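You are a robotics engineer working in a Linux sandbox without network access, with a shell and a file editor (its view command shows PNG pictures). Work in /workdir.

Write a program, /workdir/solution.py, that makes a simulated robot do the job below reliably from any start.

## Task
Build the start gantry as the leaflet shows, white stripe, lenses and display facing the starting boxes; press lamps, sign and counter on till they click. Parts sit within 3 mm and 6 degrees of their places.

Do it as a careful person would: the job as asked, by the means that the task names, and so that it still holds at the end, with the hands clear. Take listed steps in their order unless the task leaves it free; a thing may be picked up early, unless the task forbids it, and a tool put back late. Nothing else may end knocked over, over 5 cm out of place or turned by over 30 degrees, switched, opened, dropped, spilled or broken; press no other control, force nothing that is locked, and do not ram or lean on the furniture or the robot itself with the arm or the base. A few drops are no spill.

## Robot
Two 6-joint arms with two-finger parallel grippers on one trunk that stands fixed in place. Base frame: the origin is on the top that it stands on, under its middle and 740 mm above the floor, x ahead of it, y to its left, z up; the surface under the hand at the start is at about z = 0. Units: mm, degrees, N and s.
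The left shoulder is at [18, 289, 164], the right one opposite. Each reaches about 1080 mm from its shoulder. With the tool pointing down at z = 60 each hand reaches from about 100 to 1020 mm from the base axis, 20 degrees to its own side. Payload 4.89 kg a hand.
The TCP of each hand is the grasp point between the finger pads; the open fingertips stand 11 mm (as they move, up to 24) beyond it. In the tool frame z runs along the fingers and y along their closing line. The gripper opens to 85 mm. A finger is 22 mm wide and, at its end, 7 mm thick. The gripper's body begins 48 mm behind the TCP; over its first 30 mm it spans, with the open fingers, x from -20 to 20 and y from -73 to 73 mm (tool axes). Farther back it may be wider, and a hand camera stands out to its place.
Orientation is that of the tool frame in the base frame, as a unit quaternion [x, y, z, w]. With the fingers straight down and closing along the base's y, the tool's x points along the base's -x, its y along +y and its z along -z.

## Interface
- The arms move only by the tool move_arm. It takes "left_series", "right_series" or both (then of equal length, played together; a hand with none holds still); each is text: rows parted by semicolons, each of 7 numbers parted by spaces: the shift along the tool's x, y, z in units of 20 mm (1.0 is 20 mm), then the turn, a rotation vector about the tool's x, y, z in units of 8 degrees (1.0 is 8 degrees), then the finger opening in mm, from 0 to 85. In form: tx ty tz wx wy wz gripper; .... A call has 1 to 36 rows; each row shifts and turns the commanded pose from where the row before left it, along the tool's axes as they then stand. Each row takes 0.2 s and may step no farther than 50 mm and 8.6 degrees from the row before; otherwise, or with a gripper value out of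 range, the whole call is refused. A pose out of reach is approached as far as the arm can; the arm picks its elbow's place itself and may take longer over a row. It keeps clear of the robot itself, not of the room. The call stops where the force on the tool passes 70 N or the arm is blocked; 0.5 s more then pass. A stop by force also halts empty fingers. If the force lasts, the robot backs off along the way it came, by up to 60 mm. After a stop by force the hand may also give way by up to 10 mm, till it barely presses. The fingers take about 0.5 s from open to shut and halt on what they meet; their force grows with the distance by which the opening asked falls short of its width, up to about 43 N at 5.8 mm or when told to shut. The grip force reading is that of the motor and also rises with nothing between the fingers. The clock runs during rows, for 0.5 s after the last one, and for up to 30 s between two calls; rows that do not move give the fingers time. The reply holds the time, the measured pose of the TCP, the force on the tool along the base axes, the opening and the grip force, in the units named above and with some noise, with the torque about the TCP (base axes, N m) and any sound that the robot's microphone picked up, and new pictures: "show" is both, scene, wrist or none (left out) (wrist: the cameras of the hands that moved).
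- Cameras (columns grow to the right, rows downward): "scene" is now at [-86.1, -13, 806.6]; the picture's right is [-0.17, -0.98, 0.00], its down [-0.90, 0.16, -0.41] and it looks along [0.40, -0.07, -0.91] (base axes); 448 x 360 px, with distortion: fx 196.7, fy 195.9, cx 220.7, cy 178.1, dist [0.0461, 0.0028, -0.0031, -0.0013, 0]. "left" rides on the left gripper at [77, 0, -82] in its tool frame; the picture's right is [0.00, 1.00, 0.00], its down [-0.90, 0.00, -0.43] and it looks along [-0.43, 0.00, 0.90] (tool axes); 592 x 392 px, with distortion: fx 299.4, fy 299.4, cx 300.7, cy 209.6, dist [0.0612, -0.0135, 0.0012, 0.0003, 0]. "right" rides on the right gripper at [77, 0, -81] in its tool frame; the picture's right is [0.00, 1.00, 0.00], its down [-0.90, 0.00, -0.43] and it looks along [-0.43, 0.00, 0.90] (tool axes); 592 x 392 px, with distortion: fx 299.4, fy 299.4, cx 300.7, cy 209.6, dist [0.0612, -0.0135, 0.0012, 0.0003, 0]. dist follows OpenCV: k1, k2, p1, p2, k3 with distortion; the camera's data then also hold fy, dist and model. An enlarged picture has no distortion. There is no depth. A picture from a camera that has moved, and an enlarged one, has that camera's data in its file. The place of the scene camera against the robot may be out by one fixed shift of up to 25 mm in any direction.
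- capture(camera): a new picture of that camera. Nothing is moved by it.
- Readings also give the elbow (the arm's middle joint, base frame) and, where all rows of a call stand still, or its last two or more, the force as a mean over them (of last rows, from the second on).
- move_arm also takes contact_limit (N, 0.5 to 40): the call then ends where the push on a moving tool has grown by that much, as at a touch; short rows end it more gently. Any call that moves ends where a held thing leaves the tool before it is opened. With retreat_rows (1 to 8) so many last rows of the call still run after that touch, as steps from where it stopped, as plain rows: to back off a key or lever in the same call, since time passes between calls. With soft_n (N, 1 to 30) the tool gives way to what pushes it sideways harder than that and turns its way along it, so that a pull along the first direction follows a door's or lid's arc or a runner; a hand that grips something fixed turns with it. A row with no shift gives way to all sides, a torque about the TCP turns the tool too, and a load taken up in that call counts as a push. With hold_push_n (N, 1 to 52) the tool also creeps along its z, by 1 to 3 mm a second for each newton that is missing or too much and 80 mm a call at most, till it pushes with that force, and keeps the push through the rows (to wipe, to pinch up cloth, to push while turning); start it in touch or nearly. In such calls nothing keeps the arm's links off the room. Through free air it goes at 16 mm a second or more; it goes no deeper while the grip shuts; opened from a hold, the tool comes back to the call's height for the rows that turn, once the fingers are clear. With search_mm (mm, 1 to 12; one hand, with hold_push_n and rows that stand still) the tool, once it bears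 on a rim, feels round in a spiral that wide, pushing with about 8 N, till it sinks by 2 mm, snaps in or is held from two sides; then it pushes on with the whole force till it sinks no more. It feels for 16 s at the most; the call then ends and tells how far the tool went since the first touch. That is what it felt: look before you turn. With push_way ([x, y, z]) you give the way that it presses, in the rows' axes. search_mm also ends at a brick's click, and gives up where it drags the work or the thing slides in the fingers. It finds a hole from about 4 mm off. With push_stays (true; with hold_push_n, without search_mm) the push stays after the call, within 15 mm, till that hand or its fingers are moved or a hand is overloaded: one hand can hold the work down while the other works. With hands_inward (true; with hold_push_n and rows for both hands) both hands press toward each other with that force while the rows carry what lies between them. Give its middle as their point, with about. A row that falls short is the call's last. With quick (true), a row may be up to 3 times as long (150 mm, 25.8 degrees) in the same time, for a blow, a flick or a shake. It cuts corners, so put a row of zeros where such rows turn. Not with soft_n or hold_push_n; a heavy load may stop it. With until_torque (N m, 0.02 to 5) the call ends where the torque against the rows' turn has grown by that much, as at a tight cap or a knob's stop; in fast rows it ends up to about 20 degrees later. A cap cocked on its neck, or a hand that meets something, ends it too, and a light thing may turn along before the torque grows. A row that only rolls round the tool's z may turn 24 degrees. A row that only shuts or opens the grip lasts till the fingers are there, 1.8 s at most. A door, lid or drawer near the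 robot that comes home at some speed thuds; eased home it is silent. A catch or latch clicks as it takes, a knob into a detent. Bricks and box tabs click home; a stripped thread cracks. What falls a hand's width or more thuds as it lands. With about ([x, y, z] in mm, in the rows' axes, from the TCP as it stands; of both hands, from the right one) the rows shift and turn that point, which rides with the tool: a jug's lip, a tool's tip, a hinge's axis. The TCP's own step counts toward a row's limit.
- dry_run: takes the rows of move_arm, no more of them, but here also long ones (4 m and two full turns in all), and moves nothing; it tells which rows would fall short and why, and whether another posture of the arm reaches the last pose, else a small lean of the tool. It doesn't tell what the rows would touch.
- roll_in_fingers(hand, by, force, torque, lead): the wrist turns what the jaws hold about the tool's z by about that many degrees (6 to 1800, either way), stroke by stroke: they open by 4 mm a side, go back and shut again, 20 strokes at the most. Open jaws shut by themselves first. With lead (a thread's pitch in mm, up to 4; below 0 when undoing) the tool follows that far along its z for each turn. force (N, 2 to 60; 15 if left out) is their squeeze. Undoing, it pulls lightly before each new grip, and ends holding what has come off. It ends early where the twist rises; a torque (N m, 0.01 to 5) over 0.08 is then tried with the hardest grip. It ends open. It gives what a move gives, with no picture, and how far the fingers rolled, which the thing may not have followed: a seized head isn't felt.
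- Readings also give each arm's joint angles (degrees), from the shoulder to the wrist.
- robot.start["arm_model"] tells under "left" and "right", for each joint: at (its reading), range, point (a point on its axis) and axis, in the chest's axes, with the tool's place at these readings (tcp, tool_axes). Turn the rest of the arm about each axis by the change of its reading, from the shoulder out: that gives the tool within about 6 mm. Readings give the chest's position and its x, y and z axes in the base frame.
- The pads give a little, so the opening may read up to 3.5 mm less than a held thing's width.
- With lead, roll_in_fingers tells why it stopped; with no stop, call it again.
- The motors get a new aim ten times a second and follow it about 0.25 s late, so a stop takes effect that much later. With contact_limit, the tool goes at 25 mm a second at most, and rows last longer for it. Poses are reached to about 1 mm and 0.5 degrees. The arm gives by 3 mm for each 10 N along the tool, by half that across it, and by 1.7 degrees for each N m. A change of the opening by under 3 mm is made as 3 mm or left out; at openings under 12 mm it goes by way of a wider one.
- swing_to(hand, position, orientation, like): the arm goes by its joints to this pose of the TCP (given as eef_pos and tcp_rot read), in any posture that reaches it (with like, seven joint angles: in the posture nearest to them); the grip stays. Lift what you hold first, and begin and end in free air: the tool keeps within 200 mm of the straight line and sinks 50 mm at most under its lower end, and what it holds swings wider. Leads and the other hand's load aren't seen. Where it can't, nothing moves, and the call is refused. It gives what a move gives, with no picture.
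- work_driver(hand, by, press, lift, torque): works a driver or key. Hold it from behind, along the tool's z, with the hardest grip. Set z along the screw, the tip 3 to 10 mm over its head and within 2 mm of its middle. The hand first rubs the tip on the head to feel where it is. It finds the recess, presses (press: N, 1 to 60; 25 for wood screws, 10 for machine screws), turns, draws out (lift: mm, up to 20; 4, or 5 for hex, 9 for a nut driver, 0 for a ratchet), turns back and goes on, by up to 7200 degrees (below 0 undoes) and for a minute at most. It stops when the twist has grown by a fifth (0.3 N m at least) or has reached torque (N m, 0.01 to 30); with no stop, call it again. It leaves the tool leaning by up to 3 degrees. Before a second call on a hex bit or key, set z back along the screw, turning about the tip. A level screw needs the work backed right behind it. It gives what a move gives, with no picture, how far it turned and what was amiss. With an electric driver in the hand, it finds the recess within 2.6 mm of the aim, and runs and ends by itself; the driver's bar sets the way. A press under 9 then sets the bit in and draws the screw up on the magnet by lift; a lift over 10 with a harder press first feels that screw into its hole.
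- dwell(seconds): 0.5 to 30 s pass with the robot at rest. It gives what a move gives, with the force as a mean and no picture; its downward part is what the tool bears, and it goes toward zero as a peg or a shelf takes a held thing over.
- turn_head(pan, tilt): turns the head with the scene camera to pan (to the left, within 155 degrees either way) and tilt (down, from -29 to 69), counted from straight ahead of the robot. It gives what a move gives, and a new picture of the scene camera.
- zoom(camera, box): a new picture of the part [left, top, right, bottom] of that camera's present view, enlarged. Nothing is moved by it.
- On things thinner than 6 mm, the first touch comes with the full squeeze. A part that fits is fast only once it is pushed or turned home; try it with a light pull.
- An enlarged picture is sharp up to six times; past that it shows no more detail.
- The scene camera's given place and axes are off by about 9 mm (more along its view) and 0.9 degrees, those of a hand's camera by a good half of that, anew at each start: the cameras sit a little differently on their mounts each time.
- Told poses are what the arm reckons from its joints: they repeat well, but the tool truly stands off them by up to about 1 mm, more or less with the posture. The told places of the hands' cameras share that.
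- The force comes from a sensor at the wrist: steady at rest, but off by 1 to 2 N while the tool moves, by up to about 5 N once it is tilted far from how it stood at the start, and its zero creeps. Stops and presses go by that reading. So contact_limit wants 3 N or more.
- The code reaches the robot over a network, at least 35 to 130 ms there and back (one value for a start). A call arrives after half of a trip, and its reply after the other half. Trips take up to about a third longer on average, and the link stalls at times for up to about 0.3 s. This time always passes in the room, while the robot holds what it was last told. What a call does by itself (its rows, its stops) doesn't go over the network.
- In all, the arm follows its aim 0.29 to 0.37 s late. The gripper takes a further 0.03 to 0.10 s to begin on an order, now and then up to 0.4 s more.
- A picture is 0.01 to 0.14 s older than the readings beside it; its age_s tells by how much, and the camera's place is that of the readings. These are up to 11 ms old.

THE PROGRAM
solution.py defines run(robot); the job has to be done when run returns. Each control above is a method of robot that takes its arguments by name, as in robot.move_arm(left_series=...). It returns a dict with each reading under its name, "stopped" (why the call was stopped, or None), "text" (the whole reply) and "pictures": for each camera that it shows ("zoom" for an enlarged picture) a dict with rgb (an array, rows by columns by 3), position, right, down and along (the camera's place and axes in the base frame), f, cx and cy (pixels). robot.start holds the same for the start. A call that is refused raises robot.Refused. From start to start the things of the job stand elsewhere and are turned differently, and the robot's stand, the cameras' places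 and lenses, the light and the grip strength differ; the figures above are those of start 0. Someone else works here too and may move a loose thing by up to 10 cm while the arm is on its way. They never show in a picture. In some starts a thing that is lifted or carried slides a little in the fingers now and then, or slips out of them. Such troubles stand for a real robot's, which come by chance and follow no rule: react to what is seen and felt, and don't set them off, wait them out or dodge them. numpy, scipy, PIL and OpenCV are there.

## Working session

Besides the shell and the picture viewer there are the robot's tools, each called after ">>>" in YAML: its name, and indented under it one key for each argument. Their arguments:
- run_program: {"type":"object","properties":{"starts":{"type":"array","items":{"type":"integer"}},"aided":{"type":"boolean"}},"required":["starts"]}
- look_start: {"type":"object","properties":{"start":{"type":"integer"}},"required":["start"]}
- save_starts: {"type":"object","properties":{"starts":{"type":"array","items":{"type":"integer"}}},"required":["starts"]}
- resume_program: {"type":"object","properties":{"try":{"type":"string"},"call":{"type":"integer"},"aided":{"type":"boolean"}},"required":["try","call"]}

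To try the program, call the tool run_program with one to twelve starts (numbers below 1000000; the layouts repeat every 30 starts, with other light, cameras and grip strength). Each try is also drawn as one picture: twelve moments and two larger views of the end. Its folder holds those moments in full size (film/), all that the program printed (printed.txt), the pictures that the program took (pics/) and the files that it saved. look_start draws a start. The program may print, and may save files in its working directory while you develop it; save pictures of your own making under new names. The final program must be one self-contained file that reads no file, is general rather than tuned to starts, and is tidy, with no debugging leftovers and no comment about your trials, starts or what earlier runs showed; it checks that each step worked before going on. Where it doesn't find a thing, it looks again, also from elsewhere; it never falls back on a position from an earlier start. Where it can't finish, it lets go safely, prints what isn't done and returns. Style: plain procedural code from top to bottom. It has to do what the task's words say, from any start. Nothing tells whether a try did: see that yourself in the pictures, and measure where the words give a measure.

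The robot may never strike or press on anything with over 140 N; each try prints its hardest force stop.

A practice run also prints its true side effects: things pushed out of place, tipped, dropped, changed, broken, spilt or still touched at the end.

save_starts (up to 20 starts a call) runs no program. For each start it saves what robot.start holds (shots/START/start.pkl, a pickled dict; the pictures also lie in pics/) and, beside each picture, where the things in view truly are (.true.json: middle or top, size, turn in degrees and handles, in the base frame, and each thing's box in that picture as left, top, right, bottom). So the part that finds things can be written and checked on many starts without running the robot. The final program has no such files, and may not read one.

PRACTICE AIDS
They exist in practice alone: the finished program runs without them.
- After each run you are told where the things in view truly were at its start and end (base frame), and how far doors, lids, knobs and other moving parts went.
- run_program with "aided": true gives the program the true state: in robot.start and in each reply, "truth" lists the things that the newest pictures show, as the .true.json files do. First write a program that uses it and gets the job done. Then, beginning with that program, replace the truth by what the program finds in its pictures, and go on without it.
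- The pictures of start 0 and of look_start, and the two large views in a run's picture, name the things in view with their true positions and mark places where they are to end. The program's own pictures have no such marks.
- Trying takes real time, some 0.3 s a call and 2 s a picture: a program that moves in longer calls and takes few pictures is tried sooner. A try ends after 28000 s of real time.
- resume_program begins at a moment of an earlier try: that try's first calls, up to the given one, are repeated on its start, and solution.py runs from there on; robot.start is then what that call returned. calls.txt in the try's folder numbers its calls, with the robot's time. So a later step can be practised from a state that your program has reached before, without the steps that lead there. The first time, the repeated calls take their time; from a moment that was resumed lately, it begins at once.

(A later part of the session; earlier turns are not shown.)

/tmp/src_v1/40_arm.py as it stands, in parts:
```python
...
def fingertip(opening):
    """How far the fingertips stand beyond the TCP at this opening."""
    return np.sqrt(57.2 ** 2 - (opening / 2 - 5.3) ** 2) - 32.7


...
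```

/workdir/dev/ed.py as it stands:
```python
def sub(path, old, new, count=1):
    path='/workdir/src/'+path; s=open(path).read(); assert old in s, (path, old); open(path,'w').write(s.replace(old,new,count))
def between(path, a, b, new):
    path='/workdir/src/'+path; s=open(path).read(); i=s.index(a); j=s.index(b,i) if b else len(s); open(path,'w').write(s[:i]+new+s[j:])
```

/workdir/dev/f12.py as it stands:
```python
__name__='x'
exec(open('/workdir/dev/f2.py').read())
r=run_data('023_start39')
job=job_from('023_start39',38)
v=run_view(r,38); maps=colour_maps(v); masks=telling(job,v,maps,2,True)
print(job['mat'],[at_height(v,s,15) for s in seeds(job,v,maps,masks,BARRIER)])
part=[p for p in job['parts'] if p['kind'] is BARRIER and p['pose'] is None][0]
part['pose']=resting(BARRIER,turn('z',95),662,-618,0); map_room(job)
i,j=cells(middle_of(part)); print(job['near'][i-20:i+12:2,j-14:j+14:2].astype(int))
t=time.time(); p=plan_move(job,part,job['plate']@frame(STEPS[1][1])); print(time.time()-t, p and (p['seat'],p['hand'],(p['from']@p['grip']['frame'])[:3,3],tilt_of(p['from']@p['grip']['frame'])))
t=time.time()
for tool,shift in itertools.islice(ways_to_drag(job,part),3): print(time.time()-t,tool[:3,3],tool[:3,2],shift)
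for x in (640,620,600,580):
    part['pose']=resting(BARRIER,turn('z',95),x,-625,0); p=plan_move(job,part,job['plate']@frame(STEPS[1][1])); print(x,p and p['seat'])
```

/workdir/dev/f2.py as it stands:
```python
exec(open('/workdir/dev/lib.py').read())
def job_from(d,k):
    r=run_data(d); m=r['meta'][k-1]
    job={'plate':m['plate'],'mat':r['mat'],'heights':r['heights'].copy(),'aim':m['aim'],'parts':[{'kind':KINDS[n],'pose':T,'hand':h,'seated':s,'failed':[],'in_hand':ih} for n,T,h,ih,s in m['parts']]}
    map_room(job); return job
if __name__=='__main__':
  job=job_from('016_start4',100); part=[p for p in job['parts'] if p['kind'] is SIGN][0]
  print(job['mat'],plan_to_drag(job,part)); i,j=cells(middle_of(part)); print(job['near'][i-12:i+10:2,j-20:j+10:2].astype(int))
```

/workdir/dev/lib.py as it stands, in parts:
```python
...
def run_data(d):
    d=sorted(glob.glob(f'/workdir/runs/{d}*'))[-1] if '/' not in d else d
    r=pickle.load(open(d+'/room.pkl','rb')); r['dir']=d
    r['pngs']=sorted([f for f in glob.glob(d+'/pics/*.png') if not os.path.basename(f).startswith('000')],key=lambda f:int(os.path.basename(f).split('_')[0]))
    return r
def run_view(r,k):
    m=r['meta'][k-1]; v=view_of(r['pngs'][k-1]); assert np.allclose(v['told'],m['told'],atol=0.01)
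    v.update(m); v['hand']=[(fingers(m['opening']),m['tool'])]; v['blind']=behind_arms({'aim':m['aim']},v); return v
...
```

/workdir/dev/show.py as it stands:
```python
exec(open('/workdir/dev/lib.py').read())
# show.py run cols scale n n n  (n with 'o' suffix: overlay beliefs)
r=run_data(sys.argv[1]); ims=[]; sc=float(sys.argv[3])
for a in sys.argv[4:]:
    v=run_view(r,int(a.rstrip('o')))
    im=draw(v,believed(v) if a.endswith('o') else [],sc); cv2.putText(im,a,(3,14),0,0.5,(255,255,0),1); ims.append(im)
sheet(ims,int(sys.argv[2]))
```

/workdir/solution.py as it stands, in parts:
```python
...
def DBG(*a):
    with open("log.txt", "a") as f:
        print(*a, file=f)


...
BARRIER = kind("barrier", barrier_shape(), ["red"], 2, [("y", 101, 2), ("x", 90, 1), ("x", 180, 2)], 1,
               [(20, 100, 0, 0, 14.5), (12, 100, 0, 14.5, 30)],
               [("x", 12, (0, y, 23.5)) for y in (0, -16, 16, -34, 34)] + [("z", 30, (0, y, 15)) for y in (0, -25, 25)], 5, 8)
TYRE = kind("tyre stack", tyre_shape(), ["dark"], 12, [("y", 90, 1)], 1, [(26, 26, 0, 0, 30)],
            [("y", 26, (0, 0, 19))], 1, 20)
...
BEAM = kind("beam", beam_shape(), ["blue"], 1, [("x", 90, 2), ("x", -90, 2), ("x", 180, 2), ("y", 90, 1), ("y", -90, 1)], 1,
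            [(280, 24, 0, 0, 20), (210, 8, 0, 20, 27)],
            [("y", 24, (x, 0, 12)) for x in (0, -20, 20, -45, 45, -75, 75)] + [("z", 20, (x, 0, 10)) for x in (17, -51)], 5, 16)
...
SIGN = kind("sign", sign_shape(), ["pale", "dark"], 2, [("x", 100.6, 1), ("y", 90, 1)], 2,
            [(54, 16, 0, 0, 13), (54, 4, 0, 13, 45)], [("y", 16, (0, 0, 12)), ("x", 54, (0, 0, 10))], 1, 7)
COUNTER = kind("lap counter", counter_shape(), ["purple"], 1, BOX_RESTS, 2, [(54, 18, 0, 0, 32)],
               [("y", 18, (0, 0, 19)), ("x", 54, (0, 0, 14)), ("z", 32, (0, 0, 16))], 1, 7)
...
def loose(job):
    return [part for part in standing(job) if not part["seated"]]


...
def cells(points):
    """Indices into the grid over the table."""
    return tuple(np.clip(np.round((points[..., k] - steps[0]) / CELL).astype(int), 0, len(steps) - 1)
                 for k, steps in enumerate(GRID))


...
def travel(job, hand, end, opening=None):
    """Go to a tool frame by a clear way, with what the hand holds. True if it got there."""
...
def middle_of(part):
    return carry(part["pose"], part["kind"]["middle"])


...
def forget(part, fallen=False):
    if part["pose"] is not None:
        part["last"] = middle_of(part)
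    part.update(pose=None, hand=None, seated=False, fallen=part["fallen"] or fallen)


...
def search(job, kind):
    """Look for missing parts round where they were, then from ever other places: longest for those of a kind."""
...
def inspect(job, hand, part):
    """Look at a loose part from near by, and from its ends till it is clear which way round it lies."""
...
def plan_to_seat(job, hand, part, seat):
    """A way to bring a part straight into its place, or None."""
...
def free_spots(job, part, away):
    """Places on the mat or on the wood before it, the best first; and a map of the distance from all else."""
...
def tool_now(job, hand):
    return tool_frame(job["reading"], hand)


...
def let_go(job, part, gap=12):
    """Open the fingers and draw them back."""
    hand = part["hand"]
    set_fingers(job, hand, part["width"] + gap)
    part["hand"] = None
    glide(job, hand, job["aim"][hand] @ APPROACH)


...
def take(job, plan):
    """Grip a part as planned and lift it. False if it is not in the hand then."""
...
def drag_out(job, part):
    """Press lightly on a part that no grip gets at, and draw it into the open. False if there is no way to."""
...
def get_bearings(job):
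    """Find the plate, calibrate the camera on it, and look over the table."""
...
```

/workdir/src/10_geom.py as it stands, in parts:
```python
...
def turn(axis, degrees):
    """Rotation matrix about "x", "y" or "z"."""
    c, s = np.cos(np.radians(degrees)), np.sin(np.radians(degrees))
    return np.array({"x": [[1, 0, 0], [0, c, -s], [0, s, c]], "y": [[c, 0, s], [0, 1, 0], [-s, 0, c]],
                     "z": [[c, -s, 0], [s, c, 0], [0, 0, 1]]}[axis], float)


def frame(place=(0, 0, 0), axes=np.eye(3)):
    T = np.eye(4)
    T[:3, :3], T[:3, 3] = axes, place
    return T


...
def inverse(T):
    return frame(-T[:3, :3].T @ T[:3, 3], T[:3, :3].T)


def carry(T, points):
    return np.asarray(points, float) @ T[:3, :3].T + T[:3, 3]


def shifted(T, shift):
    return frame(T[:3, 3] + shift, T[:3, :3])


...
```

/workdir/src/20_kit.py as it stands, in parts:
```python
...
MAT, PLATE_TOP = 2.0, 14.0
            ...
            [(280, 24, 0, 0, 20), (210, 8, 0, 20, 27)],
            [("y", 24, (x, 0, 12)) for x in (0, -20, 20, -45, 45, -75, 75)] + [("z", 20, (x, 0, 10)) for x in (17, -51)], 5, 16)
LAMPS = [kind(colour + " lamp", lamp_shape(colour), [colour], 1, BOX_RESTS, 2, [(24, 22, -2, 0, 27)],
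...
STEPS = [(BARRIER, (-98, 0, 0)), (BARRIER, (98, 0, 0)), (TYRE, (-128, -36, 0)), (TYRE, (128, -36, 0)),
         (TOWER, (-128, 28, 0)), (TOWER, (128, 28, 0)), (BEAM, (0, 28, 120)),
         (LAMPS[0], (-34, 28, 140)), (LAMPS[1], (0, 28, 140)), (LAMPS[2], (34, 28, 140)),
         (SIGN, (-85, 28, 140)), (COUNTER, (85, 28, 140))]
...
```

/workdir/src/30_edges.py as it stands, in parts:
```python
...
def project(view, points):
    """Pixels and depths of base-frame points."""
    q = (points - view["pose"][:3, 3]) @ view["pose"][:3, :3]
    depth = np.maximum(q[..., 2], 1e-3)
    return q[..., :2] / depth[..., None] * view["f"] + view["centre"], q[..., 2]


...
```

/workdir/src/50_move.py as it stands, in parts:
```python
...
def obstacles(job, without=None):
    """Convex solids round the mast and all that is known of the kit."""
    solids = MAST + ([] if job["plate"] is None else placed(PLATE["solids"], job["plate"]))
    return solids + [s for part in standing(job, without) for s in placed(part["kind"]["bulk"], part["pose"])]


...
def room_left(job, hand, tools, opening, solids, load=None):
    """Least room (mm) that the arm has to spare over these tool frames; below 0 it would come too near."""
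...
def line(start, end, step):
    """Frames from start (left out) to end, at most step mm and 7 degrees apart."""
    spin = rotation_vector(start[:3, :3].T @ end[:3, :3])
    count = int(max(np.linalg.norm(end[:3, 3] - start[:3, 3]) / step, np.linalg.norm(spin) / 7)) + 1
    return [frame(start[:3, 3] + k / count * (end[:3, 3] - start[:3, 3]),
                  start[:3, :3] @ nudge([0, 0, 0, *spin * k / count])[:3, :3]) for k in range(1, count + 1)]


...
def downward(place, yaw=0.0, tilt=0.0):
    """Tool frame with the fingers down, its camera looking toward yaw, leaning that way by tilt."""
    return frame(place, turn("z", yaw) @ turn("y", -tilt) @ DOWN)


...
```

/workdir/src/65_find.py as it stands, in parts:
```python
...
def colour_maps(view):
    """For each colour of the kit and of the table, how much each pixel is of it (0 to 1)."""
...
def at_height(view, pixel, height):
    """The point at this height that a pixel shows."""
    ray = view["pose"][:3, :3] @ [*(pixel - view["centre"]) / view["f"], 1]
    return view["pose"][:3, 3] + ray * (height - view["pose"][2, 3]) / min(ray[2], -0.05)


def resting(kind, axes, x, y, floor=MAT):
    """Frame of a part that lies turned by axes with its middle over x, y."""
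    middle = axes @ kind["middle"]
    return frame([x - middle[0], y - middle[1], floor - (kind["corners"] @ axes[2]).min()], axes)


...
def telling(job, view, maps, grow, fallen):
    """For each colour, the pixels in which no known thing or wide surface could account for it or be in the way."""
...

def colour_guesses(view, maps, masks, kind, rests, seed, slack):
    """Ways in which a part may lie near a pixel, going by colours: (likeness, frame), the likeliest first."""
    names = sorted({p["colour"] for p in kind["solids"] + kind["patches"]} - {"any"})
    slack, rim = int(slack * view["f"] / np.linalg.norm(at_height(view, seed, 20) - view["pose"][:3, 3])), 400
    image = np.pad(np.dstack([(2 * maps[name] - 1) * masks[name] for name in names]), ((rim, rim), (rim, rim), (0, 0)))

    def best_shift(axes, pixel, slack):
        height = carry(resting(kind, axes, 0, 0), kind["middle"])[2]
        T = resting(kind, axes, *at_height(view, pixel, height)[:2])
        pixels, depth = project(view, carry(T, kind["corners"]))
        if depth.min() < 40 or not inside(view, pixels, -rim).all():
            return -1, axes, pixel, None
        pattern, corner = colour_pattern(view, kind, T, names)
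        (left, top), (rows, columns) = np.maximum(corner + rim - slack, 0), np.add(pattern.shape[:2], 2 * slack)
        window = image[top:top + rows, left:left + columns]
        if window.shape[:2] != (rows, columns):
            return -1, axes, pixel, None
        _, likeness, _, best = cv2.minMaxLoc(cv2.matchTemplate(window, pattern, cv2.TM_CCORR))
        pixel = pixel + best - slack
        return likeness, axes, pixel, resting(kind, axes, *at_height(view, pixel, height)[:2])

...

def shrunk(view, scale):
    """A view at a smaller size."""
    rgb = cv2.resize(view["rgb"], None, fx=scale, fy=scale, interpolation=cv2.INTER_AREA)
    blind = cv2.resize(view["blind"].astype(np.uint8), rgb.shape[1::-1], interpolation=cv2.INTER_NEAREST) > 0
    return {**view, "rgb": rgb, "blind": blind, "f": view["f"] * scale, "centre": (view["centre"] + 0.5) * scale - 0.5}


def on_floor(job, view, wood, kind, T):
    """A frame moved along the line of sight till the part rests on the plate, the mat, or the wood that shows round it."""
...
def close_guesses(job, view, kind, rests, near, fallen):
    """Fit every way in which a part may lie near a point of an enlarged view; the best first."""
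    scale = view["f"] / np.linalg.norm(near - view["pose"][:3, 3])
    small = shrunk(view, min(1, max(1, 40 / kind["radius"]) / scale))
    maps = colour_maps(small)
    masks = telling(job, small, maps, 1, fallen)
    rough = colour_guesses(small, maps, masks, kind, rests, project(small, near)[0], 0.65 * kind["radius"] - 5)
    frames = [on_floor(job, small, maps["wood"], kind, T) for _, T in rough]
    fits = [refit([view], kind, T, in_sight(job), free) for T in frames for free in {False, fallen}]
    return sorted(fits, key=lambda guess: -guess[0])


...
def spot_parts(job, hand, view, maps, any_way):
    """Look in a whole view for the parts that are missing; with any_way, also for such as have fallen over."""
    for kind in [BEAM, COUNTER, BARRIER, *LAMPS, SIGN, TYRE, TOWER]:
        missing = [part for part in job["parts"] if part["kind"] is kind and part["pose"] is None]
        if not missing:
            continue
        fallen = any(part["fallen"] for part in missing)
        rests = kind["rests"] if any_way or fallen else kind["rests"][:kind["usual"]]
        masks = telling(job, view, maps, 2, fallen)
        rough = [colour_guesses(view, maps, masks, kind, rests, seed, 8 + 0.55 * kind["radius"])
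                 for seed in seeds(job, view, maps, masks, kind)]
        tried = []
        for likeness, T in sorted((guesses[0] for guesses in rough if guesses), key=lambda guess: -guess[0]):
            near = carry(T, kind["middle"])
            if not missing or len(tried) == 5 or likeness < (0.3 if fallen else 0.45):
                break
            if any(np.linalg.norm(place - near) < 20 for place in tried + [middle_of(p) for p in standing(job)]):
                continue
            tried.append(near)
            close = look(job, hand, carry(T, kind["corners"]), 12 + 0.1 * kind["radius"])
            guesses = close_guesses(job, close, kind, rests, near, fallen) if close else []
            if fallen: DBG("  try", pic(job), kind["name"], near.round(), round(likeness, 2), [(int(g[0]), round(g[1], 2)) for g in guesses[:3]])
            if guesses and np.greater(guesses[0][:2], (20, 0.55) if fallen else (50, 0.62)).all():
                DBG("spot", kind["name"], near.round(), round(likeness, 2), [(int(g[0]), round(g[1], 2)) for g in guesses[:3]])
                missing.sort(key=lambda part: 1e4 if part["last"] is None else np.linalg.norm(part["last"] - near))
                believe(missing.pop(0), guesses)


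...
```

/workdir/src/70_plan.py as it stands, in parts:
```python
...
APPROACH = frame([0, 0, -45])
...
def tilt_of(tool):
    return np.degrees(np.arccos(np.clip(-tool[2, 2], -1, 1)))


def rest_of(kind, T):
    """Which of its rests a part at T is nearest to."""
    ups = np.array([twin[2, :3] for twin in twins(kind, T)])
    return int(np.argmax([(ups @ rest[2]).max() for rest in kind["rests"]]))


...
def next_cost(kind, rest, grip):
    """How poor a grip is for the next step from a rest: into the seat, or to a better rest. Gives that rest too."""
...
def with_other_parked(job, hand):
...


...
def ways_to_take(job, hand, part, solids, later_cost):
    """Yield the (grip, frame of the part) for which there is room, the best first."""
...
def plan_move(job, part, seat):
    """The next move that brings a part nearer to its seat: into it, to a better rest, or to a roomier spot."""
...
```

```bash
cd /workdir; cat > dev/drag_tail.py <<'E'

def work(job):
    get_bearings(job); search(job,None)
    for kind in (BARRIER,TYRE,BEAM,COUNTER,SIGN):
        part=max((p for p in loose(job) if p["kind"] is kind),key=lambda p:middle_of(p)[0])
        inspect(job,"right",part)
        a=middle_of(part)
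        ok=drag_out(job,part); search(job,kind)
        DBG("TEST",kind["name"],ok,a.round(),part["pose"] is not None and (middle_of(part)-a).round())
E
cat src/[1-8]*.py dev/t_all.py dev/drag_tail.py > solution.py
```

```text
(no output)
```

>>> run_program:
  starts: [39]
  aided: true

```text
start 39: the program ran to its end; ended at 212 s after 97 calls; force stops 0; side effects: none; picture: runs/025_start39/film.png
truly, at the start (base frame, mm): striped barrier middle [484.0, -413.0, 17.0], turned -34.0 degrees; tyre stack middle [472.0, -320.0, 17.0], turned 156.0 degrees; lattice tower middle [381.0, -181.0, 70.0], turned -60.0 degrees; striped barrier middle [613.0, -651.0, 15.0], turned 91.0 degrees; lattice tower middle [406.0, -614.0, 70.0], turned -65.0 degrees; blue gantry beam middle [177.0, -369.0, 15.0], turned -83.0 degrees; red start lamp middle [478.0, -129.0, 13.0], turned 85.0 degrees; yellow start lamp middle [146.0, -144.0, 11.0], turned -11.0 degrees; green start lamp middle [251.0, -291.0, 13.0], turned -145.0 degrees; chequered sign middle [260.0, -694.0, 8.0], turned -24.0 degrees; purple lap counter middle [251.0, -612.0, 11.0], turned 167.0 degrees; teal body shell middle [359.0, 90.0, 24.0], turned -93.0 degrees; red top deck middle [445.0, 200.0, 14.0], turned -90.0 degrees; deck rest middle [445.0, 200.0, 8.0], turned -90.0 degrees; car leaflet middle [664.0, 325.0, 133.0], turned -90.0 degrees; white-spoked kit wheel middle [313.0, 200.0, 19.0], turned 180.0 degrees
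truly, at the end (base frame, mm): striped barrier middle [484.0, -413.0, 17.0], turned -34.0 degrees; tyre stack middle [481.0, -294.0, 15.0], turned 159.0 degrees; lattice tower middle [381.0, -181.0, 70.0], turned -60.0 degrees; striped barrier middle [590.0, -652.0, 15.0], turned 90.0 degrees; tyre stack middle [158.0, -601.0, 15.0], turned 93.0 degrees; lattice tower middle [406.0, -614.0, 70.0], turned -65.0 degrees; blue gantry beam middle [178.0, -304.0, 14.0], turned -90.0 degrees; red start lamp middle [478.0, -129.0, 13.0], turned 85.0 degrees; yellow start lamp middle [146.0, -144.0, 11.0], turned -11.0 degrees; green start lamp middle [251.0, -291.0, 13.0], turned -145.0 degrees; chequered sign middle [259.0, -695.0, 8.0], turned -31.0 degrees; purple lap counter middle [260.0, -607.0, 11.0], turned 164.0 degrees; start plate middle [365.0, -375.0, 19.0], turned -90.0 degrees; gantry leaflet middle [664.0, -375.0, 133.0], turned -90.0 degrees; kit chassis middle [355.0, 325.0, 70.0], turned -90.0 degrees
```

```bash
cd /workdir; cut -c1-200 runs/025_start39/log.txt | sed -n '13,52p'
```

```text
DRAG barrier [-100.    2.    0.] tilt 0 [ 0.3  0.  -0.2] [0.3, 0.0, 1.4]
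RESYNC 11.4 [-0.2, 0.1, 0.4]
   dragged [-99.3   0.9 -11.6] [-0.2, 0.1, 0.4] None
  TRUTH #33 103s striped barrier [590.0, -652.0, 15.0] 90.0 0 off 262
  try #34 barrier [ 589. -653.   17.] 0.75 [(387, 0.96), (387, 0.96), (46, 0.58)]
spot barrier [ 589. -653.   17.] 0.75 [(387, 0.96), (387, 0.96), (46, 0.58)]
TEST barrier True [ 613. -652.   15.] [-22.  -1.   0.]
DRAG tyre stack [18. 30.  0.] tilt 0 [ 0.  -0.4 -0.6] [-0.1, 0.3, 1.1]
RESYNC 5.5 [-0.8, 0.3, 0.7]
   dragged [17.2 30.7 -6. ] [-0.8, 0.3, 0.7] None
  TRUTH #37 124s tyre stack [481.0, -294.0, 15.0] 159.0 90 off 445
  try #38 tyre stack [ 481. -295.   15.] 0.8 [(163, 0.88), (153, 0.86), (143, 0.84)]
spot tyre stack [ 481. -295.   15.] 0.8 [(163, 0.88), (153, 0.86), (143, 0.84)]
TEST tyre stack True [ 472. -320.   17.] [ 9. 26. -2.]
  TRUTH #40 128s yellow start lamp [146.0, -144.0, 11.0] -11.0 90 off 99
DRAG beam [31. 95.  0.] tilt 30 [-0.2 -0.2 -3.9] [-1.2, -0.2, 0.3]
RESYNC 8.0 [-1.0, -0.5, -0.2]
   dragged [ 29.9  93.7 -11.8] [-1.0, -0.5, -0.2] None
  TRUTH #41 154s blue gantry beam [178.0, -304.0, 14.0] -90.0 0 off 99
  try #42 beam [ 178. -304.   16.] 0.73 [(364, 0.89), (324, 0.86), (264, 0.77)]
spot beam [ 178. -304.   16.] 0.73 [(364, 0.89), (324, 0.86), (264, 0.77)]
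spot yellow lamp [ 148. -146.   16.] 0.69 [(147, 0.96), (76, 0.68), (52, 0.83)]
TEST beam True [ 177. -369.   14.] [ 2. 65. -1.]
DRAG lap counter [59. 23.  0.] tilt 0 [-0.9 -0.3 -0.3] [-0.1, -0.2, 1.5]
RESYNC 5.6 [-0.2, 0.5, 0.4]
   dragged [58.6 22.1 -5.9] [-0.2, 0.5, 0.4] None
  TRUTH #46 184s purple lap counter [260.0, -607.0, 11.0] 164.0 90 off 99
  try #47 lap counter [ 260. -607.   11.] 0.84 [(279, 0.98), (258, 0.9), (12, 0.76)]
spot lap counter [ 260. -607.   11.] 0.84 [(279, 0.98), (258, 0.9), (12, 0.76)]
TEST lap counter True [ 251. -613.   11.] [10.  6.  0.]
DRAG sign [80. 45.  0.] tilt 15 [-0.2  0.4  0.1] [-0.6, 1.1, 0.9]
RESYNC 17.6 [-4.7, -1.0, 8.1]
   dragged [ 79.8  43.4 -17.4] [-4.7, -1.0, 8.1] None
  TRUTH #50 210s chequered sign [259.0, -695.0, 8.0] -31.0 101 off 99
  try #51 sign [ 259. -695.    8.] 0.66 [(1240, 0.97), (1235, 0.97)]
spot sign [ 259. -695.    8.] 0.66 [(1240, 0.97), (1235, 0.97)]
TEST sign True [ 260. -695.    7.] [-2.  0.  0.]
DONE 209.9 12
```

```bash
cd /workdir; cat > /tmp/e.py <<'E'
exec(open('/workdir/dev/ed.py').read())
between('70_plan.py','''        point = top.mean(0) + 0.5''',None,'''        trailing = top[np.argmin(top @ shift)] - top.mean(0)
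        for share, tilt, yaw in itertools.product((0.5, 0, -0.5), (0, 15, 30, 45), range(0, 360, 30)):
            tool = downward(top.mean(0) + share * trailing, yaw, tilt) @ frame([-11 * (tilt > 0), 0, -fingertip(0)])
            if room_left(job, "right", [tool @ APPROACH, tool] + line(tool, shifted(tool, shift), 20), 0, solids) >= 1:
                yield tool, shift
                break
''')
E
python /tmp/e.py; python dev/f12.py | tail -7; sed -n 1,200p dev/drop_tail.py; cat dev/mkdrop.sh
```

```text
0.04044651985168457 [ 681.96 -620.95   54.93] [ 0.35  0.61 -0.71] [-98.31 -18.29   0.  ]
0.0728616714477539 [ 682.48 -626.93   54.93] [ 0.35  0.61 -0.71] [-99.99  -1.16   0.  ]
0.11087226867675781 [ 681.96 -620.95   54.93] [ 0.35  0.61 -0.71] [-99.51  -9.89   0.  ]
640 None
620 True
600 True
580 True

import random, warnings
class Dropper(Spy):
    job=None; rng=None; chance=0.0; last=None; count=0
    def move_arm(s,**k):
        hand="right" if "right_series" in k else "left"
        part=held_by(s.job,hand); rows=k[hand+"_series"].split(";")
        if part is not None and len(k)==1 and len(rows)>=8 and float(rows[0].split()[-1])==0 and s.job["reading"][hand+"_grip_width"]>1 and s.count<MOST and s.rng.random()<CHANCE.get(part["kind"]["name"],CHANCE[None]) and s.last is not part:
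            s.last=part; s.count+=1
            n=s.rng.randint(1,len(rows)-1) if s.rng.random()<0.6 else s.rng.randint(1,5)
            w=min(85,s.job["reading"][hand+"_grip_width"]+20)
            out=Spy.__getattr__(s,"move_arm")(**{hand+"_series":";".join(rows[:n]+[f"0 0 0 0 0 0 {w}"]+["0 0 0 0 0 0 0"])})
            DBG("DROP",part["kind"]["name"],pic(s.job),round(s.t),np.round(out[hand+"_eef_pos"]),out[hand+"_grip_width"])
            out["stopped"]="dropped"; return out
        return Spy.__getattr__(s,"move_arm")(**k)
def run(robot):
    r=Dropper(robot); job=new_job(r); job["meta"]=[]; job["told"]=set(); r.job=job; r.rng=random.Random(SEED+int(abs(robot.start["right_eef_pos"][0]*10)))
    try:
        work(job)
        DBG("DONE",job["robot"].t,len(steps_left(job)))
    except Exception:
        DBG("FAILED",traceback.format_exc()[-700:])
    finally:
        pickle.dump({k:job[k] for k in ("heights","near","mat","plate","meta","error","gains")},open("room.pkl","wb"))
#!/bin/sh
# mkdrop.sh "SEED=..;MOST=..;CHANCE={...}"
cd /workdir; (cat dev/t_all.py; echo "$1"; cat dev/drop_tail.py) > /tmp/t_drop.py; dev/build.sh /tmp/t_drop.py
```

```bash
cd /workdir; cat > /tmp/e.py <<'E'
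exec(open('/workdir/dev/ed.py').read())
f='65_find.py'
sub(f,'''def colour_guesses(view, maps, masks, kind, rests, seed, slack):''','''def colour_guesses(view, maps, masks, kind, rests, seed, slack, floor):''')
sub(f,'''        height = carry(resting(kind, axes, 0, 0), kind["middle"])[2]
        T = resting(kind, axes, *at_height(view, pixel, height)[:2])''','''        height = carry(resting(kind, axes, 0, 0, floor), kind["middle"])[2]
        T = resting(kind, axes, *at_height(view, pixel, height)[:2], floor)''')
sub(f,'''resting(kind, axes, *at_height(view, pixel, height)[:2])

    rough''','''resting(kind, axes, *at_height(view, pixel, height)[:2], floor)

    rough''')
sub(f,'''def shrunk(view''','''def floors(job, kind, point, fallen):
    """The heights on which a part may lie at a point: what falls onto the plate may come to rest on the barriers."""
    over_plate = (np.abs(carry(inverse(job["plate"]), point)[:2]) < [170, 90]).all()
    return (MAT, PLATE_TOP + BARRIER["high"][2]) if fallen and over_plate and kind["radius"] > 50 else (MAT,)


def shrunk(view''')
sub(f,'''    rough = colour_guesses(small, maps, masks, kind, rests, project(small, near)[0], 0.65 * kind["radius"] - 5)
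    frames = [on_floor(job, small, maps["wood"], kind, T) for _, T in rough]
''','''    frames = []
    for floor in floors(job, kind, near, fallen):
        rough = colour_guesses(small, maps, masks, kind, rests, project(small, near)[0], 0.65 * kind["radius"] - 5, floor)
        frames += [on_floor(job, small, maps["wood"], kind, T) if floor == MAT else T for _, T in rough]
''')
sub(f,'''        rough = [colour_guesses(view, maps, masks, kind, rests, seed, 8 + 0.55 * kind["radius"])
                 for seed in seeds(job, view, maps, masks, kind)]
''','''        rough = [colour_guesses(view, maps, masks, kind, rests, seed, 8 + 0.55 * kind["radius"], floor)
                 for seed in seeds(job, view, maps, masks, kind) for floor in floors(job, kind, at_height(view, seed, 30), fallen)]
''')
E
python /tmp/e.py; grep -n "colour_guesses" src/*.py | cut -c1-120; grep -h -B1 -A12 "DROP beam" runs/02[01]*/log.txt | cut -c1-170 | head -70; grep -l "DROP beam" runs/02[01]*/log.txt
```

```text
src/65_find.py:111:def colour_guesses(view, maps, masks, kind, rests, seed, slack, floor):
src/65_find.py:191:        rough = colour_guesses(small, maps, masks, kind, rests, project(small, near)[0], 0.65 * kind[
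src/65_find.py:284:        rough = [colour_guesses(view, maps, masks, kind, rests, seed, 8 + 0.55 * kind["radius"], floo
SOUND 503.3 heard: thud
DROP beam #126 503 [ 357. -157.  188.] 0.0
STOP right 41.4 [ 357. -157.  188.] dropped []
LOST beam [ 357. -163.  171.] heard: thud
  TRUTH #127 510s blue gantry beam [363.0, -161.0, 58.0] -91.0 0 off 99
  try #128 beam [ 363. -178.   16.] 0.52 [(172, 0.88), (172, 0.88), (14, 0.55)]
spot beam [ 363. -178.   16.] 0.52 [(172, 0.88), (172, 0.88), (14, 0.55)]
  fallen #132 3 [(118, 0.61, 3)] [ 379.9 -141.5   31.4] [ 0.01  0.04 -1.  ]
  TRUTH #133 568s blue gantry beam [371.0, -171.0, 58.0] -90.0 2 off 41
GONE beam #133
  try #135 beam [ 366. -191.   16.] 0.55 [(118, 0.79), (83, 0.73), (-42, 0.46)]
spot beam [ 366. -191.   16.] 0.55 [(118, 0.79), (83, 0.73), (-42, 0.46)]
  fallen #139 3 [(572, 0.6, 3)] [ 369.9 -164.7   48.8] [-0.   -0.12 -0.99]
GONE beam #140
--
SOUND 768.2 heard: thud, thud
DROP beam #184 768 [ 251. -175.  343.] 0.0
STOP right 83.7 [ 251. -175.  343.] dropped []
LOST beam [ 246. -174.  324.] heard: thud, thud
  TRUTH #185 775s blue gantry beam [254.0, -160.0, 26.0] 0.0 90 off 99
  TRUTH #185 775s red start lamp [365.0, -128.0, 13.0] 155.0 90 off 23
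  try #186 beam [ 251. -159.   14.] 0.82 [(166, 0.76), (117, 0.7), (84, 0.7)]
spot beam [ 251. -159.   14.] 0.82 [(166, 0.76), (117, 0.7), (84, 0.7)]
  try #187 red lamp [ 367. -128.   16.] 0.73 [(228, 0.96), (222, 0.95), (156, 0.96)]
spot red lamp [ 367. -128.   16.] 0.73 [(228, 0.96), (222, 0.95), (156, 0.96)]
  fallen #191 3 [(835, 0.85, 1)] [ 254.5 -160.    24.7] [0. 1. 0.]
NO PLAN beam [ 254. -160.   25.]
FAILED Traceback (most recent call last):
  File "solution.py", line 1961, in work
runs/021_start13/log.txt
runs/021_start36/log.txt
```

```bash
cd /workdir; cat > dev/f13.py <<'E'
__name__='x'
exec(open('/workdir/dev/f2.py').read())
d='021_start13'
r=run_data(d)
for k in (127,128,134,135):
    job=job_from(d,k); v=run_view(r,k)
    for p in job['parts']:
        if p['kind'] is BEAM: p['pose']=None
    tr=[t for t in v['truth'] if 'beam' in t['name']]
    print(k,v['f']<400,[(t['centre'],t['yaw'],t['tilt']) for t in tr])
    if v['f']<400:
        maps=colour_maps(v); masks=telling(job,v,maps,2,True)
        for seed in seeds(job,v,maps,masks,BEAM):
            for fl in floors(job,BEAM,at_height(v,seed,30),True):
                g=colour_guesses(v,maps,masks,BEAM,BEAM['rests'],seed,8+.55*BEAM['radius'],fl)
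                if g: print('  ',fl,round(g[0][0],2),carry(g[0][1],BEAM['middle'])); near=carry(g[0][1],BEAM['middle'])
    else:
        for g in close_guesses(job,v,BEAM,BEAM['rests'],near,True)[:4]: print('  ',int(g[0]),round(g[1],2),carry(g[2],BEAM['middle']),rest_of(BEAM,g[2]),g[2][:3,0])
E
python dev/f13.py; python dev/show.py 021_start36 2 0.8 185o 189o
```

```text
127 True [([363.0, -161.0, 58.0], -91.0, 0)]
   2.0 0.52 [ 363.37 -177.96   15.5 ]
   44.0 0.59 [ 362.13 -161.55   57.5 ]
   2.0 0.52 [ 363.81 -120.71   15.5 ]
   44.0 0.59 [ 362.13 -161.55   57.5 ]
   2.0 0.52 [ 363.81 -120.71   15.5 ]
   44.0 0.57 [ 362.43 -157.58   57.5 ]
   2.0 0.51 [ 362.67 -177.14   15.5 ]
   44.0 0.59 [ 362.13 -161.55   57.5 ]
128 False [([363.0, -161.0, 58.0], -91.0, 0)]
   377 0.9 [ 362.77 -161.66   57.5 ] 0 [-0.02 -1.   -0.  ]
   358 0.87 [ 362.65 -161.59   56.51] 0 [-0.02 -1.    0.  ]
   281 0.99 [ 362.41 -159.59   53.47] 3 [ 0.02  1.   -0.  ]
   281 0.99 [ 362.41 -159.59   53.47] 3 [-0.02 -1.    0.  ]
134 True [([370.0, -171.0, 58.0], -90.0, 0)]
   2.0 0.55 [ 365.97 -191.46   15.5 ]
   44.0 0.59 [ 368.5  -171.79   57.5 ]
   2.0 0.54 [ 365.98 -158.61   15.5 ]
   44.0 0.59 [ 368.5  -171.79   57.5 ]
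   2.0 0.55 [ 365.97 -191.46   15.5 ]
   44.0 0.59 [ 368.5  -171.79   57.5 ]
   2.0 0.55 [ 365.97 -191.46   15.5 ]
   44.0 0.59 [ 368.5  -171.79   57.5 ]
135 False [([370.0, -171.0, 58.0], -90.0, 0)]
   380 0.86 [ 369.16 -171.02   56.6 ] 0 [-0. -1. -0.]
   367 0.85 [ 369.28 -171.01   57.5 ] 0 [-0. -1. -0.]
   235 0.7 [ 369.08 -171.03   56.49] 0 [ 0.  1. -0.]
   228 0.86 [ 369.72 -172.57   54.67] 3 [ 0.    1.   -0.01]
```

View /tmp/a.png

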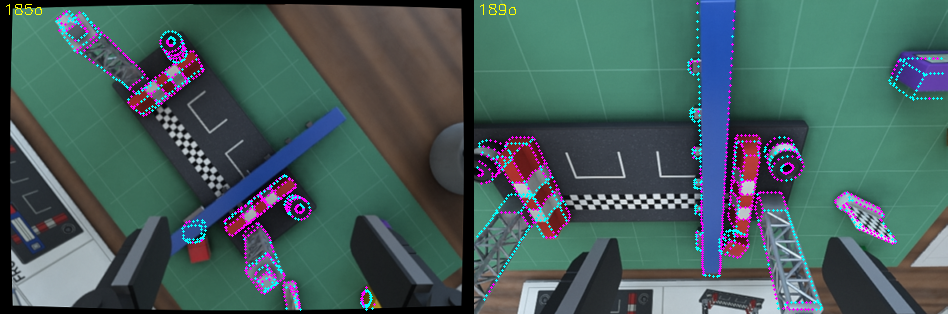

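```bash
cd /workdir; cat > dev/f14.py <<'E'
__name__='x'
exec(open('/workdir/dev/f2.py').read())
job=job_from('021_start36',191)
part=[p for p in job['parts'] if p['kind'] is BEAM][0]
seat=job['plate']@frame(STEPS[6][1])
def chain(tag):
    print(tag,middle_of(part),rest_of(BEAM,part['pose']))
    for i in range(4):
        t=time.time(); p=plan_move(job,part,seat)
        print('   ',round(time.time()-t,1),p and (p['seat'],p['hand'],rest_of(BEAM,p['to']),carry(p['to'],BEAM['middle']),round(tilt_of(p['from']@p['grip']['frame'])),round(tilt_of(p['to']@p['grip']['frame']))))
        if not p or p['seat']: break
        part['pose']=p['to']
T=part['pose']
print(len(list(itertools.islice(ways_to_take(with_other_parked(job,'right'),'right',part,obstacles(job,part),lambda g:next_cost(BEAM,1,g)[0]),20))))
chain('real')
for rest in (1,2,3):
    part['pose']=resting(BEAM,turn('z',90)@BEAM['rests'][rest],150,-130,0); chain('open')
E
python dev/f14.py
```

```text
0
real [ 252.81 -160.01   32.18] 1
    1.4 None
open [ 150. -130.   12.] 1
    1.9 None
open [ 150. -130.   12.] 2
    1.9 None
open [ 150.  -130.    13.5] 3
    2.1 (False, 'right', 5, array([ 130., -140.,  142.]), 45, 45)
    0.3 (False, 'right', 0, array([ 370. , -470. ,   15.5]), 45, 45)
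    0.1 (True, 'right', 0, array([ 293.77, -224.33,  147.36]), 0, 0)
```

```bash
cd /workdir; cat > /tmp/e.py <<'E'
exec(open('/workdir/dev/ed.py').read())
sub('20_kit.py','''[("z", 20, (x, 0, 10)) for x in (17, -51)]''','''[("z", 27, (x, 0, 13.5)) for x in (0, -34, 34, 85)]''')
E
python /tmp/e.py; python dev/f14.py; cat > dev/tip_tail.py <<'E'

_work=work
def work(job):
    get_bearings(job); search(job,None)
    for kind,place in (STEPS[2],STEPS[4],STEPS[6]):
        for _ in range(3):
            part=[p for p in loose(job) if p["kind"] is kind][0]
            inspect(job,"right",part)
            plan=plan_to_seat(job,"right",part,job["plate"]@frame(place))
            if plan and take(job,plan): break
            search(job,kind)
        if not part["hand"]: continue
        spots,clear=free_spots(job,part,None); done=False
        spots.sort(key=lambda s:-clear[cells(np.array(s))])
        for x,y,fl in spots[:40]:
            for yaw in range(0,360,30):
                T=resting(kind,turn("z",yaw)@turn("x",62),x,y,fl+(6 if kind is not BEAM else 22))
                if clear[cells(carry(T,kind["skin"]))].min()>25 and room_left(job,"right",[T@inverse(part["in_hand"])],part["width"]+30,obstacles(job))>0 and travel(job,"right",T@inverse(part["in_hand"])):
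                    done=True; break
            if done: break
        DBG("TIP",kind["name"],done)
        part["pose"]=tool_now(job,"right")@part["in_hand"]
        let_go(job,part,30); forget(part,fallen=True); search(job,kind)
    _work(job)
E
cat src/[1-8]*.py dev/t_all.py dev/tip_tail.py > solution.py
```

```text
7
real [ 252.81 -160.01   32.18] 1
    0.5 (False, 'right', 5, array([ 130., -110.,  142.]), 31, 60)
    0.3 (False, 'right', 0, array([ 370. , -470. ,   15.5]), 45, 45)
    0.1 (True, 'right', 0, array([ 293.77, -224.33,  147.36]), 0, 0)
open [ 150. -130.   12.] 1
    0.2 (False, 'right', 5, array([ 130., -110.,  142.]), 45, 45)
    0.2 (False, 'right', 0, array([ 370. , -470. ,   15.5]), 45, 45)
    0.1 (True, 'right', 0, array([ 293.77, -224.33,  147.36]), 0, 0)
open [ 150. -130.   12.] 2
    1.5 (False, 'right', 5, array([ 130., -110.,  142.]), 45, 45)
    0.3 (False, 'right', 0, array([ 370. , -470. ,   15.5]), 45, 45)
    0.1 (True, 'right', 0, array([ 293.77, -224.33,  147.36]), 0, 0)
open [ 150.  -130.    13.5] 3
    2.4 (False, 'right', 5, array([ 130., -140.,  142.]), 45, 45)
    0.3 (False, 'right', 0, array([ 370. , -470. ,   15.5]), 45, 45)
    0.1 (True, 'right', 0, array([ 293.77, -224.33,  147.36]), 0, 0)
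```

>>> run_program:
  starts: [30,32]
  aided: true

```text
start 30: the program ran to its end; ended at 905 s after 523 calls; force stops 0; side effects: none; picture: runs/026_start30/film.png
truly, at the start (base frame, mm): striped barrier middle [587.0, 94.0, 15.0], turned -142.0 degrees; tyre stack middle [435.0, 18.0, 17.0], turned -164.0 degrees; lattice tower middle [392.0, 99.0, 70.0], turned -69.0 degrees; striped barrier middle [470.0, -168.0, 17.0], turned 19.0 degrees; tyre stack middle [457.0, -297.0, 17.0], turned 177.0 degrees; lattice tower middle [482.0, -373.0, 70.0], turned -118.0 degrees; blue gantry beam middle [156.0, -200.0, 15.0], turned -37.0 degrees; red start lamp middle [233.0, 66.0, 13.0], turned -54.0 degrees; yellow start lamp middle [239.0, -32.0, 13.0], turned -4.0 degrees; green start lamp middle [474.0, -84.0, 13.0], turned -170.0 degrees; chequered sign middle [402.0, -395.0, 8.0], turned -96.0 degrees; purple lap counter middle [475.0, -440.0, 11.0], turned -170.0 degrees; gantry leaflet middle [664.0, -184.0, 133.0], turned -91.0 degrees; teal body shell middle [359.0, 290.0, 24.0], turned -93.0 degrees; start plate middle [365.0, -175.0, 19.0], turned -90.0 degrees; red top deck middle [445.0, 400.0, 14.0], turned -90.0 degrees
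truly, at the end (base frame, mm): striped barrier middle [365.0, -273.0, 29.0], turned -90.0 degrees; tyre stack middle [329.0, -47.0, 29.0], turned -135.0 degrees; lattice tower middle [393.0, -47.0, 82.0], turned 89.0 degrees; striped barrier middle [365.0, -77.0, 29.0], turned 90.0 degrees; tyre stack middle [329.0, -303.0, 29.0], turned 108.0 degrees; lattice tower middle [393.0, -303.0, 82.0], turned -90.0 degrees; blue gantry beam middle [393.0, -174.0, 148.0], turned -90.0 degrees; red start lamp middle [391.0, -140.0, 168.0], turned -90.0 degrees; yellow start lamp middle [391.0, -174.0, 168.0], turned -90.0 degrees; green start lamp middle [391.0, -208.0, 168.0], turned -90.0 degrees; chequered sign middle [393.0, -89.0, 177.0], turned -90.0 degrees; purple lap counter middle [393.0, -259.0, 170.0], turned -90.0 degrees
The start gantry is built.

start 32: the program ran to its end; ended at 1379 s after 728 calls; force stops 1, the hardest at 70 N; side effects: none; picture: runs/026_start32/film.png
truly, at the start (base frame, mm): striped barrier middle [509.0, 74.0, 17.0], turned 87.0 degrees; tyre stack middle [376.0, -3.0, 17.0], turned 80.0 degrees; lattice tower middle [505.0, -102.0, 70.0], turned -78.0 degrees; striped barrier middle [508.0, -238.0, 17.0], turned -32.0 degrees; tyre stack middle [253.0, -477.0, 17.0], turned -121.0 degrees; lattice tower middle [379.0, -475.0, 70.0], turned -119.0 degrees; blue gantry beam middle [202.0, -80.0, 16.0], turned 178.0 degrees; red start lamp middle [256.0, 2.0, 13.0], turned 121.0 degrees; green start lamp middle [236.0, -219.0, 13.0], turned -62.0 degrees; chequered sign middle [233.0, -395.0, 8.0], turned -27.0 degrees; gantry leaflet middle [665.0, -268.0, 133.0], turned -90.0 degrees; start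 plate middle [365.0, -275.0, 19.0], turned -90.0 degrees; teal body shell middle [359.0, 190.0, 24.0], turned -93.0 degrees; red top deck middle [445.0, 300.0, 14.0], turned -90.0 degrees; deck rest middle [445.0, 300.0, 8.0], turned -90.0 degrees; car leaflet middle [664.0, 425.0, 133.0], turned -90.0 degrees
truly, at the end (base frame, mm): striped barrier middle [365.0, -373.0, 29.0], turned 91.0 degrees; tyre stack middle [329.0, -147.0, 29.0], turned 165.0 degrees; lattice tower middle [393.0, -403.0, 82.0], turned -90.0 degrees; striped barrier middle [365.0, -177.0, 29.0], turned -90.0 degrees; lattice tower middle [393.0, -147.0, 82.0], turned -90.0 degrees; blue gantry beam middle [393.0, -274.0, 148.0], turned -90.0 degrees; red start lamp middle [391.0, -240.0, 168.0], turned -90.0 degrees; yellow start lamp middle [391.0, -274.0, 168.0], turned -90.0 degrees; green start lamp middle [391.0, -308.0, 168.0], turned -90.0 degrees; chequered sign middle [393.0, -189.0, 177.0], turned -90.0 degrees; purple lap counter middle [393.0, -359.0, 170.0], turned -90.0 degrees; kit chassis middle [355.0, 425.0, 70.0], turned -90.0 degrees
Trouble: a sign could not be put in its place
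The start gantry is built.
```

```bash
cd /workdir; for s in 30 32; do echo == $s; grep -v -E "^spot|support|seated|lower|press|  try" runs/026_start$s/log.txt | cut -c1-150 | head -48; done
```

```text
== 30
take tyre stack r #30 [435.  18.  17.] 0.81 0.8 2.1 tilt 0 seat
TIP tyre stack False
  TRUTH #32 87s tyre stack [435.0, 18.0, 17.0] -166.0 0 off 315
take tower r #36 [391.  99.  70.] 0.77 0.5 0.4 tilt 0 seat
TIP tower True
  TRUTH #38 114s lattice tower [340.0, 69.0, 14.0] 93.0 90 off 467
take beam r #42 [ 155. -201.   14.] 0.87 0.4 0.1 tilt 15 seat
TIP beam True
  TRUTH #44 147s blue gantry beam [130.0, -126.0, 15.0] -178.0 1 off 99
take barrier r #48 [ 470. -167.   17.] 0.88 0.3 0.2 tilt 0 seat
take barrier r #56 [586.  95.  15.] 0.83 0.3 0.4 tilt 0 seat
  fallen #65 3 [(852, 0.9, 0)] [434.5  18.4  16.4] [ 0. -0.  1.]
take tyre stack r #66 [435.  19.  16.] 0.91 0.3 0.1 tilt 0 seat
take tyre stack r #74 [ 456. -297.   17.] 0.82 0.6 2.3 tilt 0 seat
take red lamp r #82 [233.  66.  13.] 0.96 0.3 1.4 tilt 45 
  set down [-0.6  0.  -0.8] [249.  68.   2.] tilt 45
take yellow lamp r #88 [238. -33.  13.] 0.95 1.1 2.6 tilt 32 
  set down [-0.1  0.1  0.6] [460.  68.   2.] tilt 58
take green lamp r #94 [474. -82.  13.] 0.87 1.7 4.1 tilt 30 
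  set down [0.6 0.4 1.6] [490. -22.   2.] tilt 60
take sign r #100 [ 401. -395.    8.] 0.99 0.7 0.8 tilt 10 
  set down [ 0.6 -0.  -0.4] [ 250. -222.   12.] tilt 11
take sign r #106 [ 250. -199.    8.] 0.99 0.4 1.5 tilt 57 
  set down [ 0.3 -0.1 -0.1] [ 370. -410.    2.] tilt 47
take lap counter r #112 [ 475. -440.   11.] 0.92 0.6 1.6 tilt 16 
  set down [-0.1  0.1 -0.7] [490. -96.  11.] tilt 16
take lap counter r #118 [489. -79.  11.] 0.98 0.4 1.2 tilt 45 
  set down [-0.3 -0.5 -0.7] [ 490. -110.    2.] tilt 45
  fallen #125 3 [(293, 0.67, 1)] [339.9  69.2  13.2] [-1.    0.01 -0.  ]
take tower r #126 [340.  69.  13.] 0.69 0.1 0.2 tilt 45 
  set down [ 0.7 -0.3 -0.4] [340. 100.   2.] tilt 45
take tower r #132 [340. 100.  70.] 0.79 0.5 0.2 tilt 0 seat
take tower r #140 [ 481. -373.   70.] 0.73 0.6 0.2 tilt 0 seat
  fallen #149 3 [(1104, 0.82, 0)] [ 129.2 -125.7   14.1] [-0.01 -0.02  1.  ]
take beam r #150 [ 130. -126.   14.] 0.9 0.4 0.2 tilt 1 seat
RIVAL red lamp #157 [(4, 0.51), (125, 0.93), (89, 0.8)] [2.5 0.9]
take red lamp r #159 [248.  69.  15.] 0.93 0.3 1.4 tilt 0 seat
   SEARCH  [0.7 0.1 1.3] 6.6 
take yellow lamp r #167 [459.  70.  15.] 0.93 0.2 0.9 tilt 1 seat
take green lamp r #174 [491. -19.  15.] 0.96 0.3 1.2 tilt 0 seat
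take sign r #181 [ 370. -409.   24.] 0.93 0.4 0.2 tilt 0 seat
take lap counter r #188 [ 489. -111.   18.] 0.98 0.1 0.3 tilt 0 seat
DONE 904.6 0
== 32
take tyre stack r #30 [377.  -3.  17.] 0.81 0.5 2.0 tilt 0 seat
TIP tyre stack False
  TRUTH #32 82s tyre stack [376.0, -3.0, 17.0] 83.0 0 off 490
take tower r #36 [ 505. -102.   70.] 0.71 0.1 0.8 tilt 0 seat
TIP tower True
  TRUTH #38 108s lattice tower [460.0, -589.0, 14.0] 92.0 90 off 150
take beam r #42 [203. -79.  14.] 0.86 0.3 0.2 tilt 0 seat
TIP beam True
  TRUTH #44 145s blue gantry beam [144.0, -11.0, 15.0] 56.0 1 off 99
take barrier r #48 [ 508. -238.   17.] 0.86 0.3 0.1 tilt 0 seat
take barrier r #56 [510.  74.  16.] 0.86 0.2 0.4 tilt 0 seat
  fallen #65 3 [(780, 0.86, 0)] [376.8  -2.6  16.3] [-0. -0.  1.]
  TRUTH #66 243s tyre stack [424.0, 39.0, 17.0] 105.0 0 off 63
GONE tyre stack #66
  fallen #72 3 [(827, 0.89, 0)] [425.1  39.4  16.1] [-0. -0.  1.]
take tyre stack r #73 [425.  39.  16.] 0.88 0.3 0.1 tilt 0 seat
take tyre stack r #81 [ 253. -477.   17.] 0.98 0.5 2.1 tilt 15 seat
take red lamp r #89 [257.   2.  13.] 0.97 0.3 0.7 tilt 45 
  set down [ 0.4  0.4 -0.7] [278.  11.   2.] tilt 46
take yellow lamp r #95 [ 140. -294.   11.] 0.79 2.8 2.6 tilt 46 
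  set down [-0.2  0.3  3.1] [372. -19.   2.] tilt 44
take green lamp r #101 [ 236. -218.   13.] 0.93 1.0 2.3 tilt 2 
  set down [ 0.5  0.1 -0.1] [490. -34.  15.] tilt 2
take green lamp r #107 [491. -19.  13.] 0.98 0.2 0.2 tilt 45 
  set down [-0.1 -0.2 -0.4] [488. -21.   2.] tilt 47
take sign r #113 [ 234. -395.    8.] 0.98 0.2 1.1 tilt 33 
STOP right 132.1 [ 365. -370.  113.] stopped in row 6 (right hand): the held thing left the tool; the commanded pose is now the measured one []
LOST sign [ 359. -391.   89.] stopped in row 6 (right hand): the held thing left the tool;
  TRUTH #115 473s chequered sign [282.0, -362.0, 25.0] -33.0 35 off 99
take lap counter r #130 [ 182. -543.    9.] 0.99 0.2 0.1 tilt 30 
  set down [ 0.2 -0.2 -0.3] [ 490. -424.   11.] tilt 30
take lap counter r #136 [ 490. -439.   11.] 0.98 0.1 1.1 tilt 45 
  set down [ 0.2 -0.2 -0.3] [ 490. -440.    2.] tilt 44
  fallen #143 3 [(280, 0.67, 1)] [ 460.5 -588.6   12.5] [-1.    0.05  0.  ]
take tower r #144 [ 460. -588.   13.] 0.61 0.4 0.4 tilt 45 
  set down [ 0.6  0.3 -0.3] [ 460. -560.    2.] tilt 45
  TRUTH #147 617s lattice tower [460.0, -565.0, 70.0] -90.0 0 off 5
take tower r #150 [ 379. -475.   70.] 0.79 0.7 0.4 tilt 0 seat
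RIVAL tower #157 [(-14, 0.46), (162, 0.96)] [4.3 0.4]
take tower r #158 [ 460. -565.   70.] 0.76 0.3 0.3 tilt 0 seat
  fallen #167 3 [(1417, 0.83, 0)] [144.5 -10.7  13.9] [ 0.01 -0.02  1.  ]
take beam r #168 [145. -11.  14.] 0.84 0.3 0.1 tilt 1 seat
  in hand beam #169 0.91 [3.3 0. ] 24.1
  in hand beam #170 0.89 [4.1 0. ] 24.1
RIVAL red lamp #176 [(-8, 0.47), (117, 0.91), (61, 0.72)] [3.8 1.3]
take red lamp r #178 [281.  10.  15.] 0.95 1.2 0.5 tilt 0 seat
take yellow lamp r #185 [371. -19.  15.] 0.93 0.6 0.7 tilt 0 seat
RIVAL green lamp #191 [(-14, 0.45), (121, 0.93), (58, 0.7)] [3.5 3.1]
```

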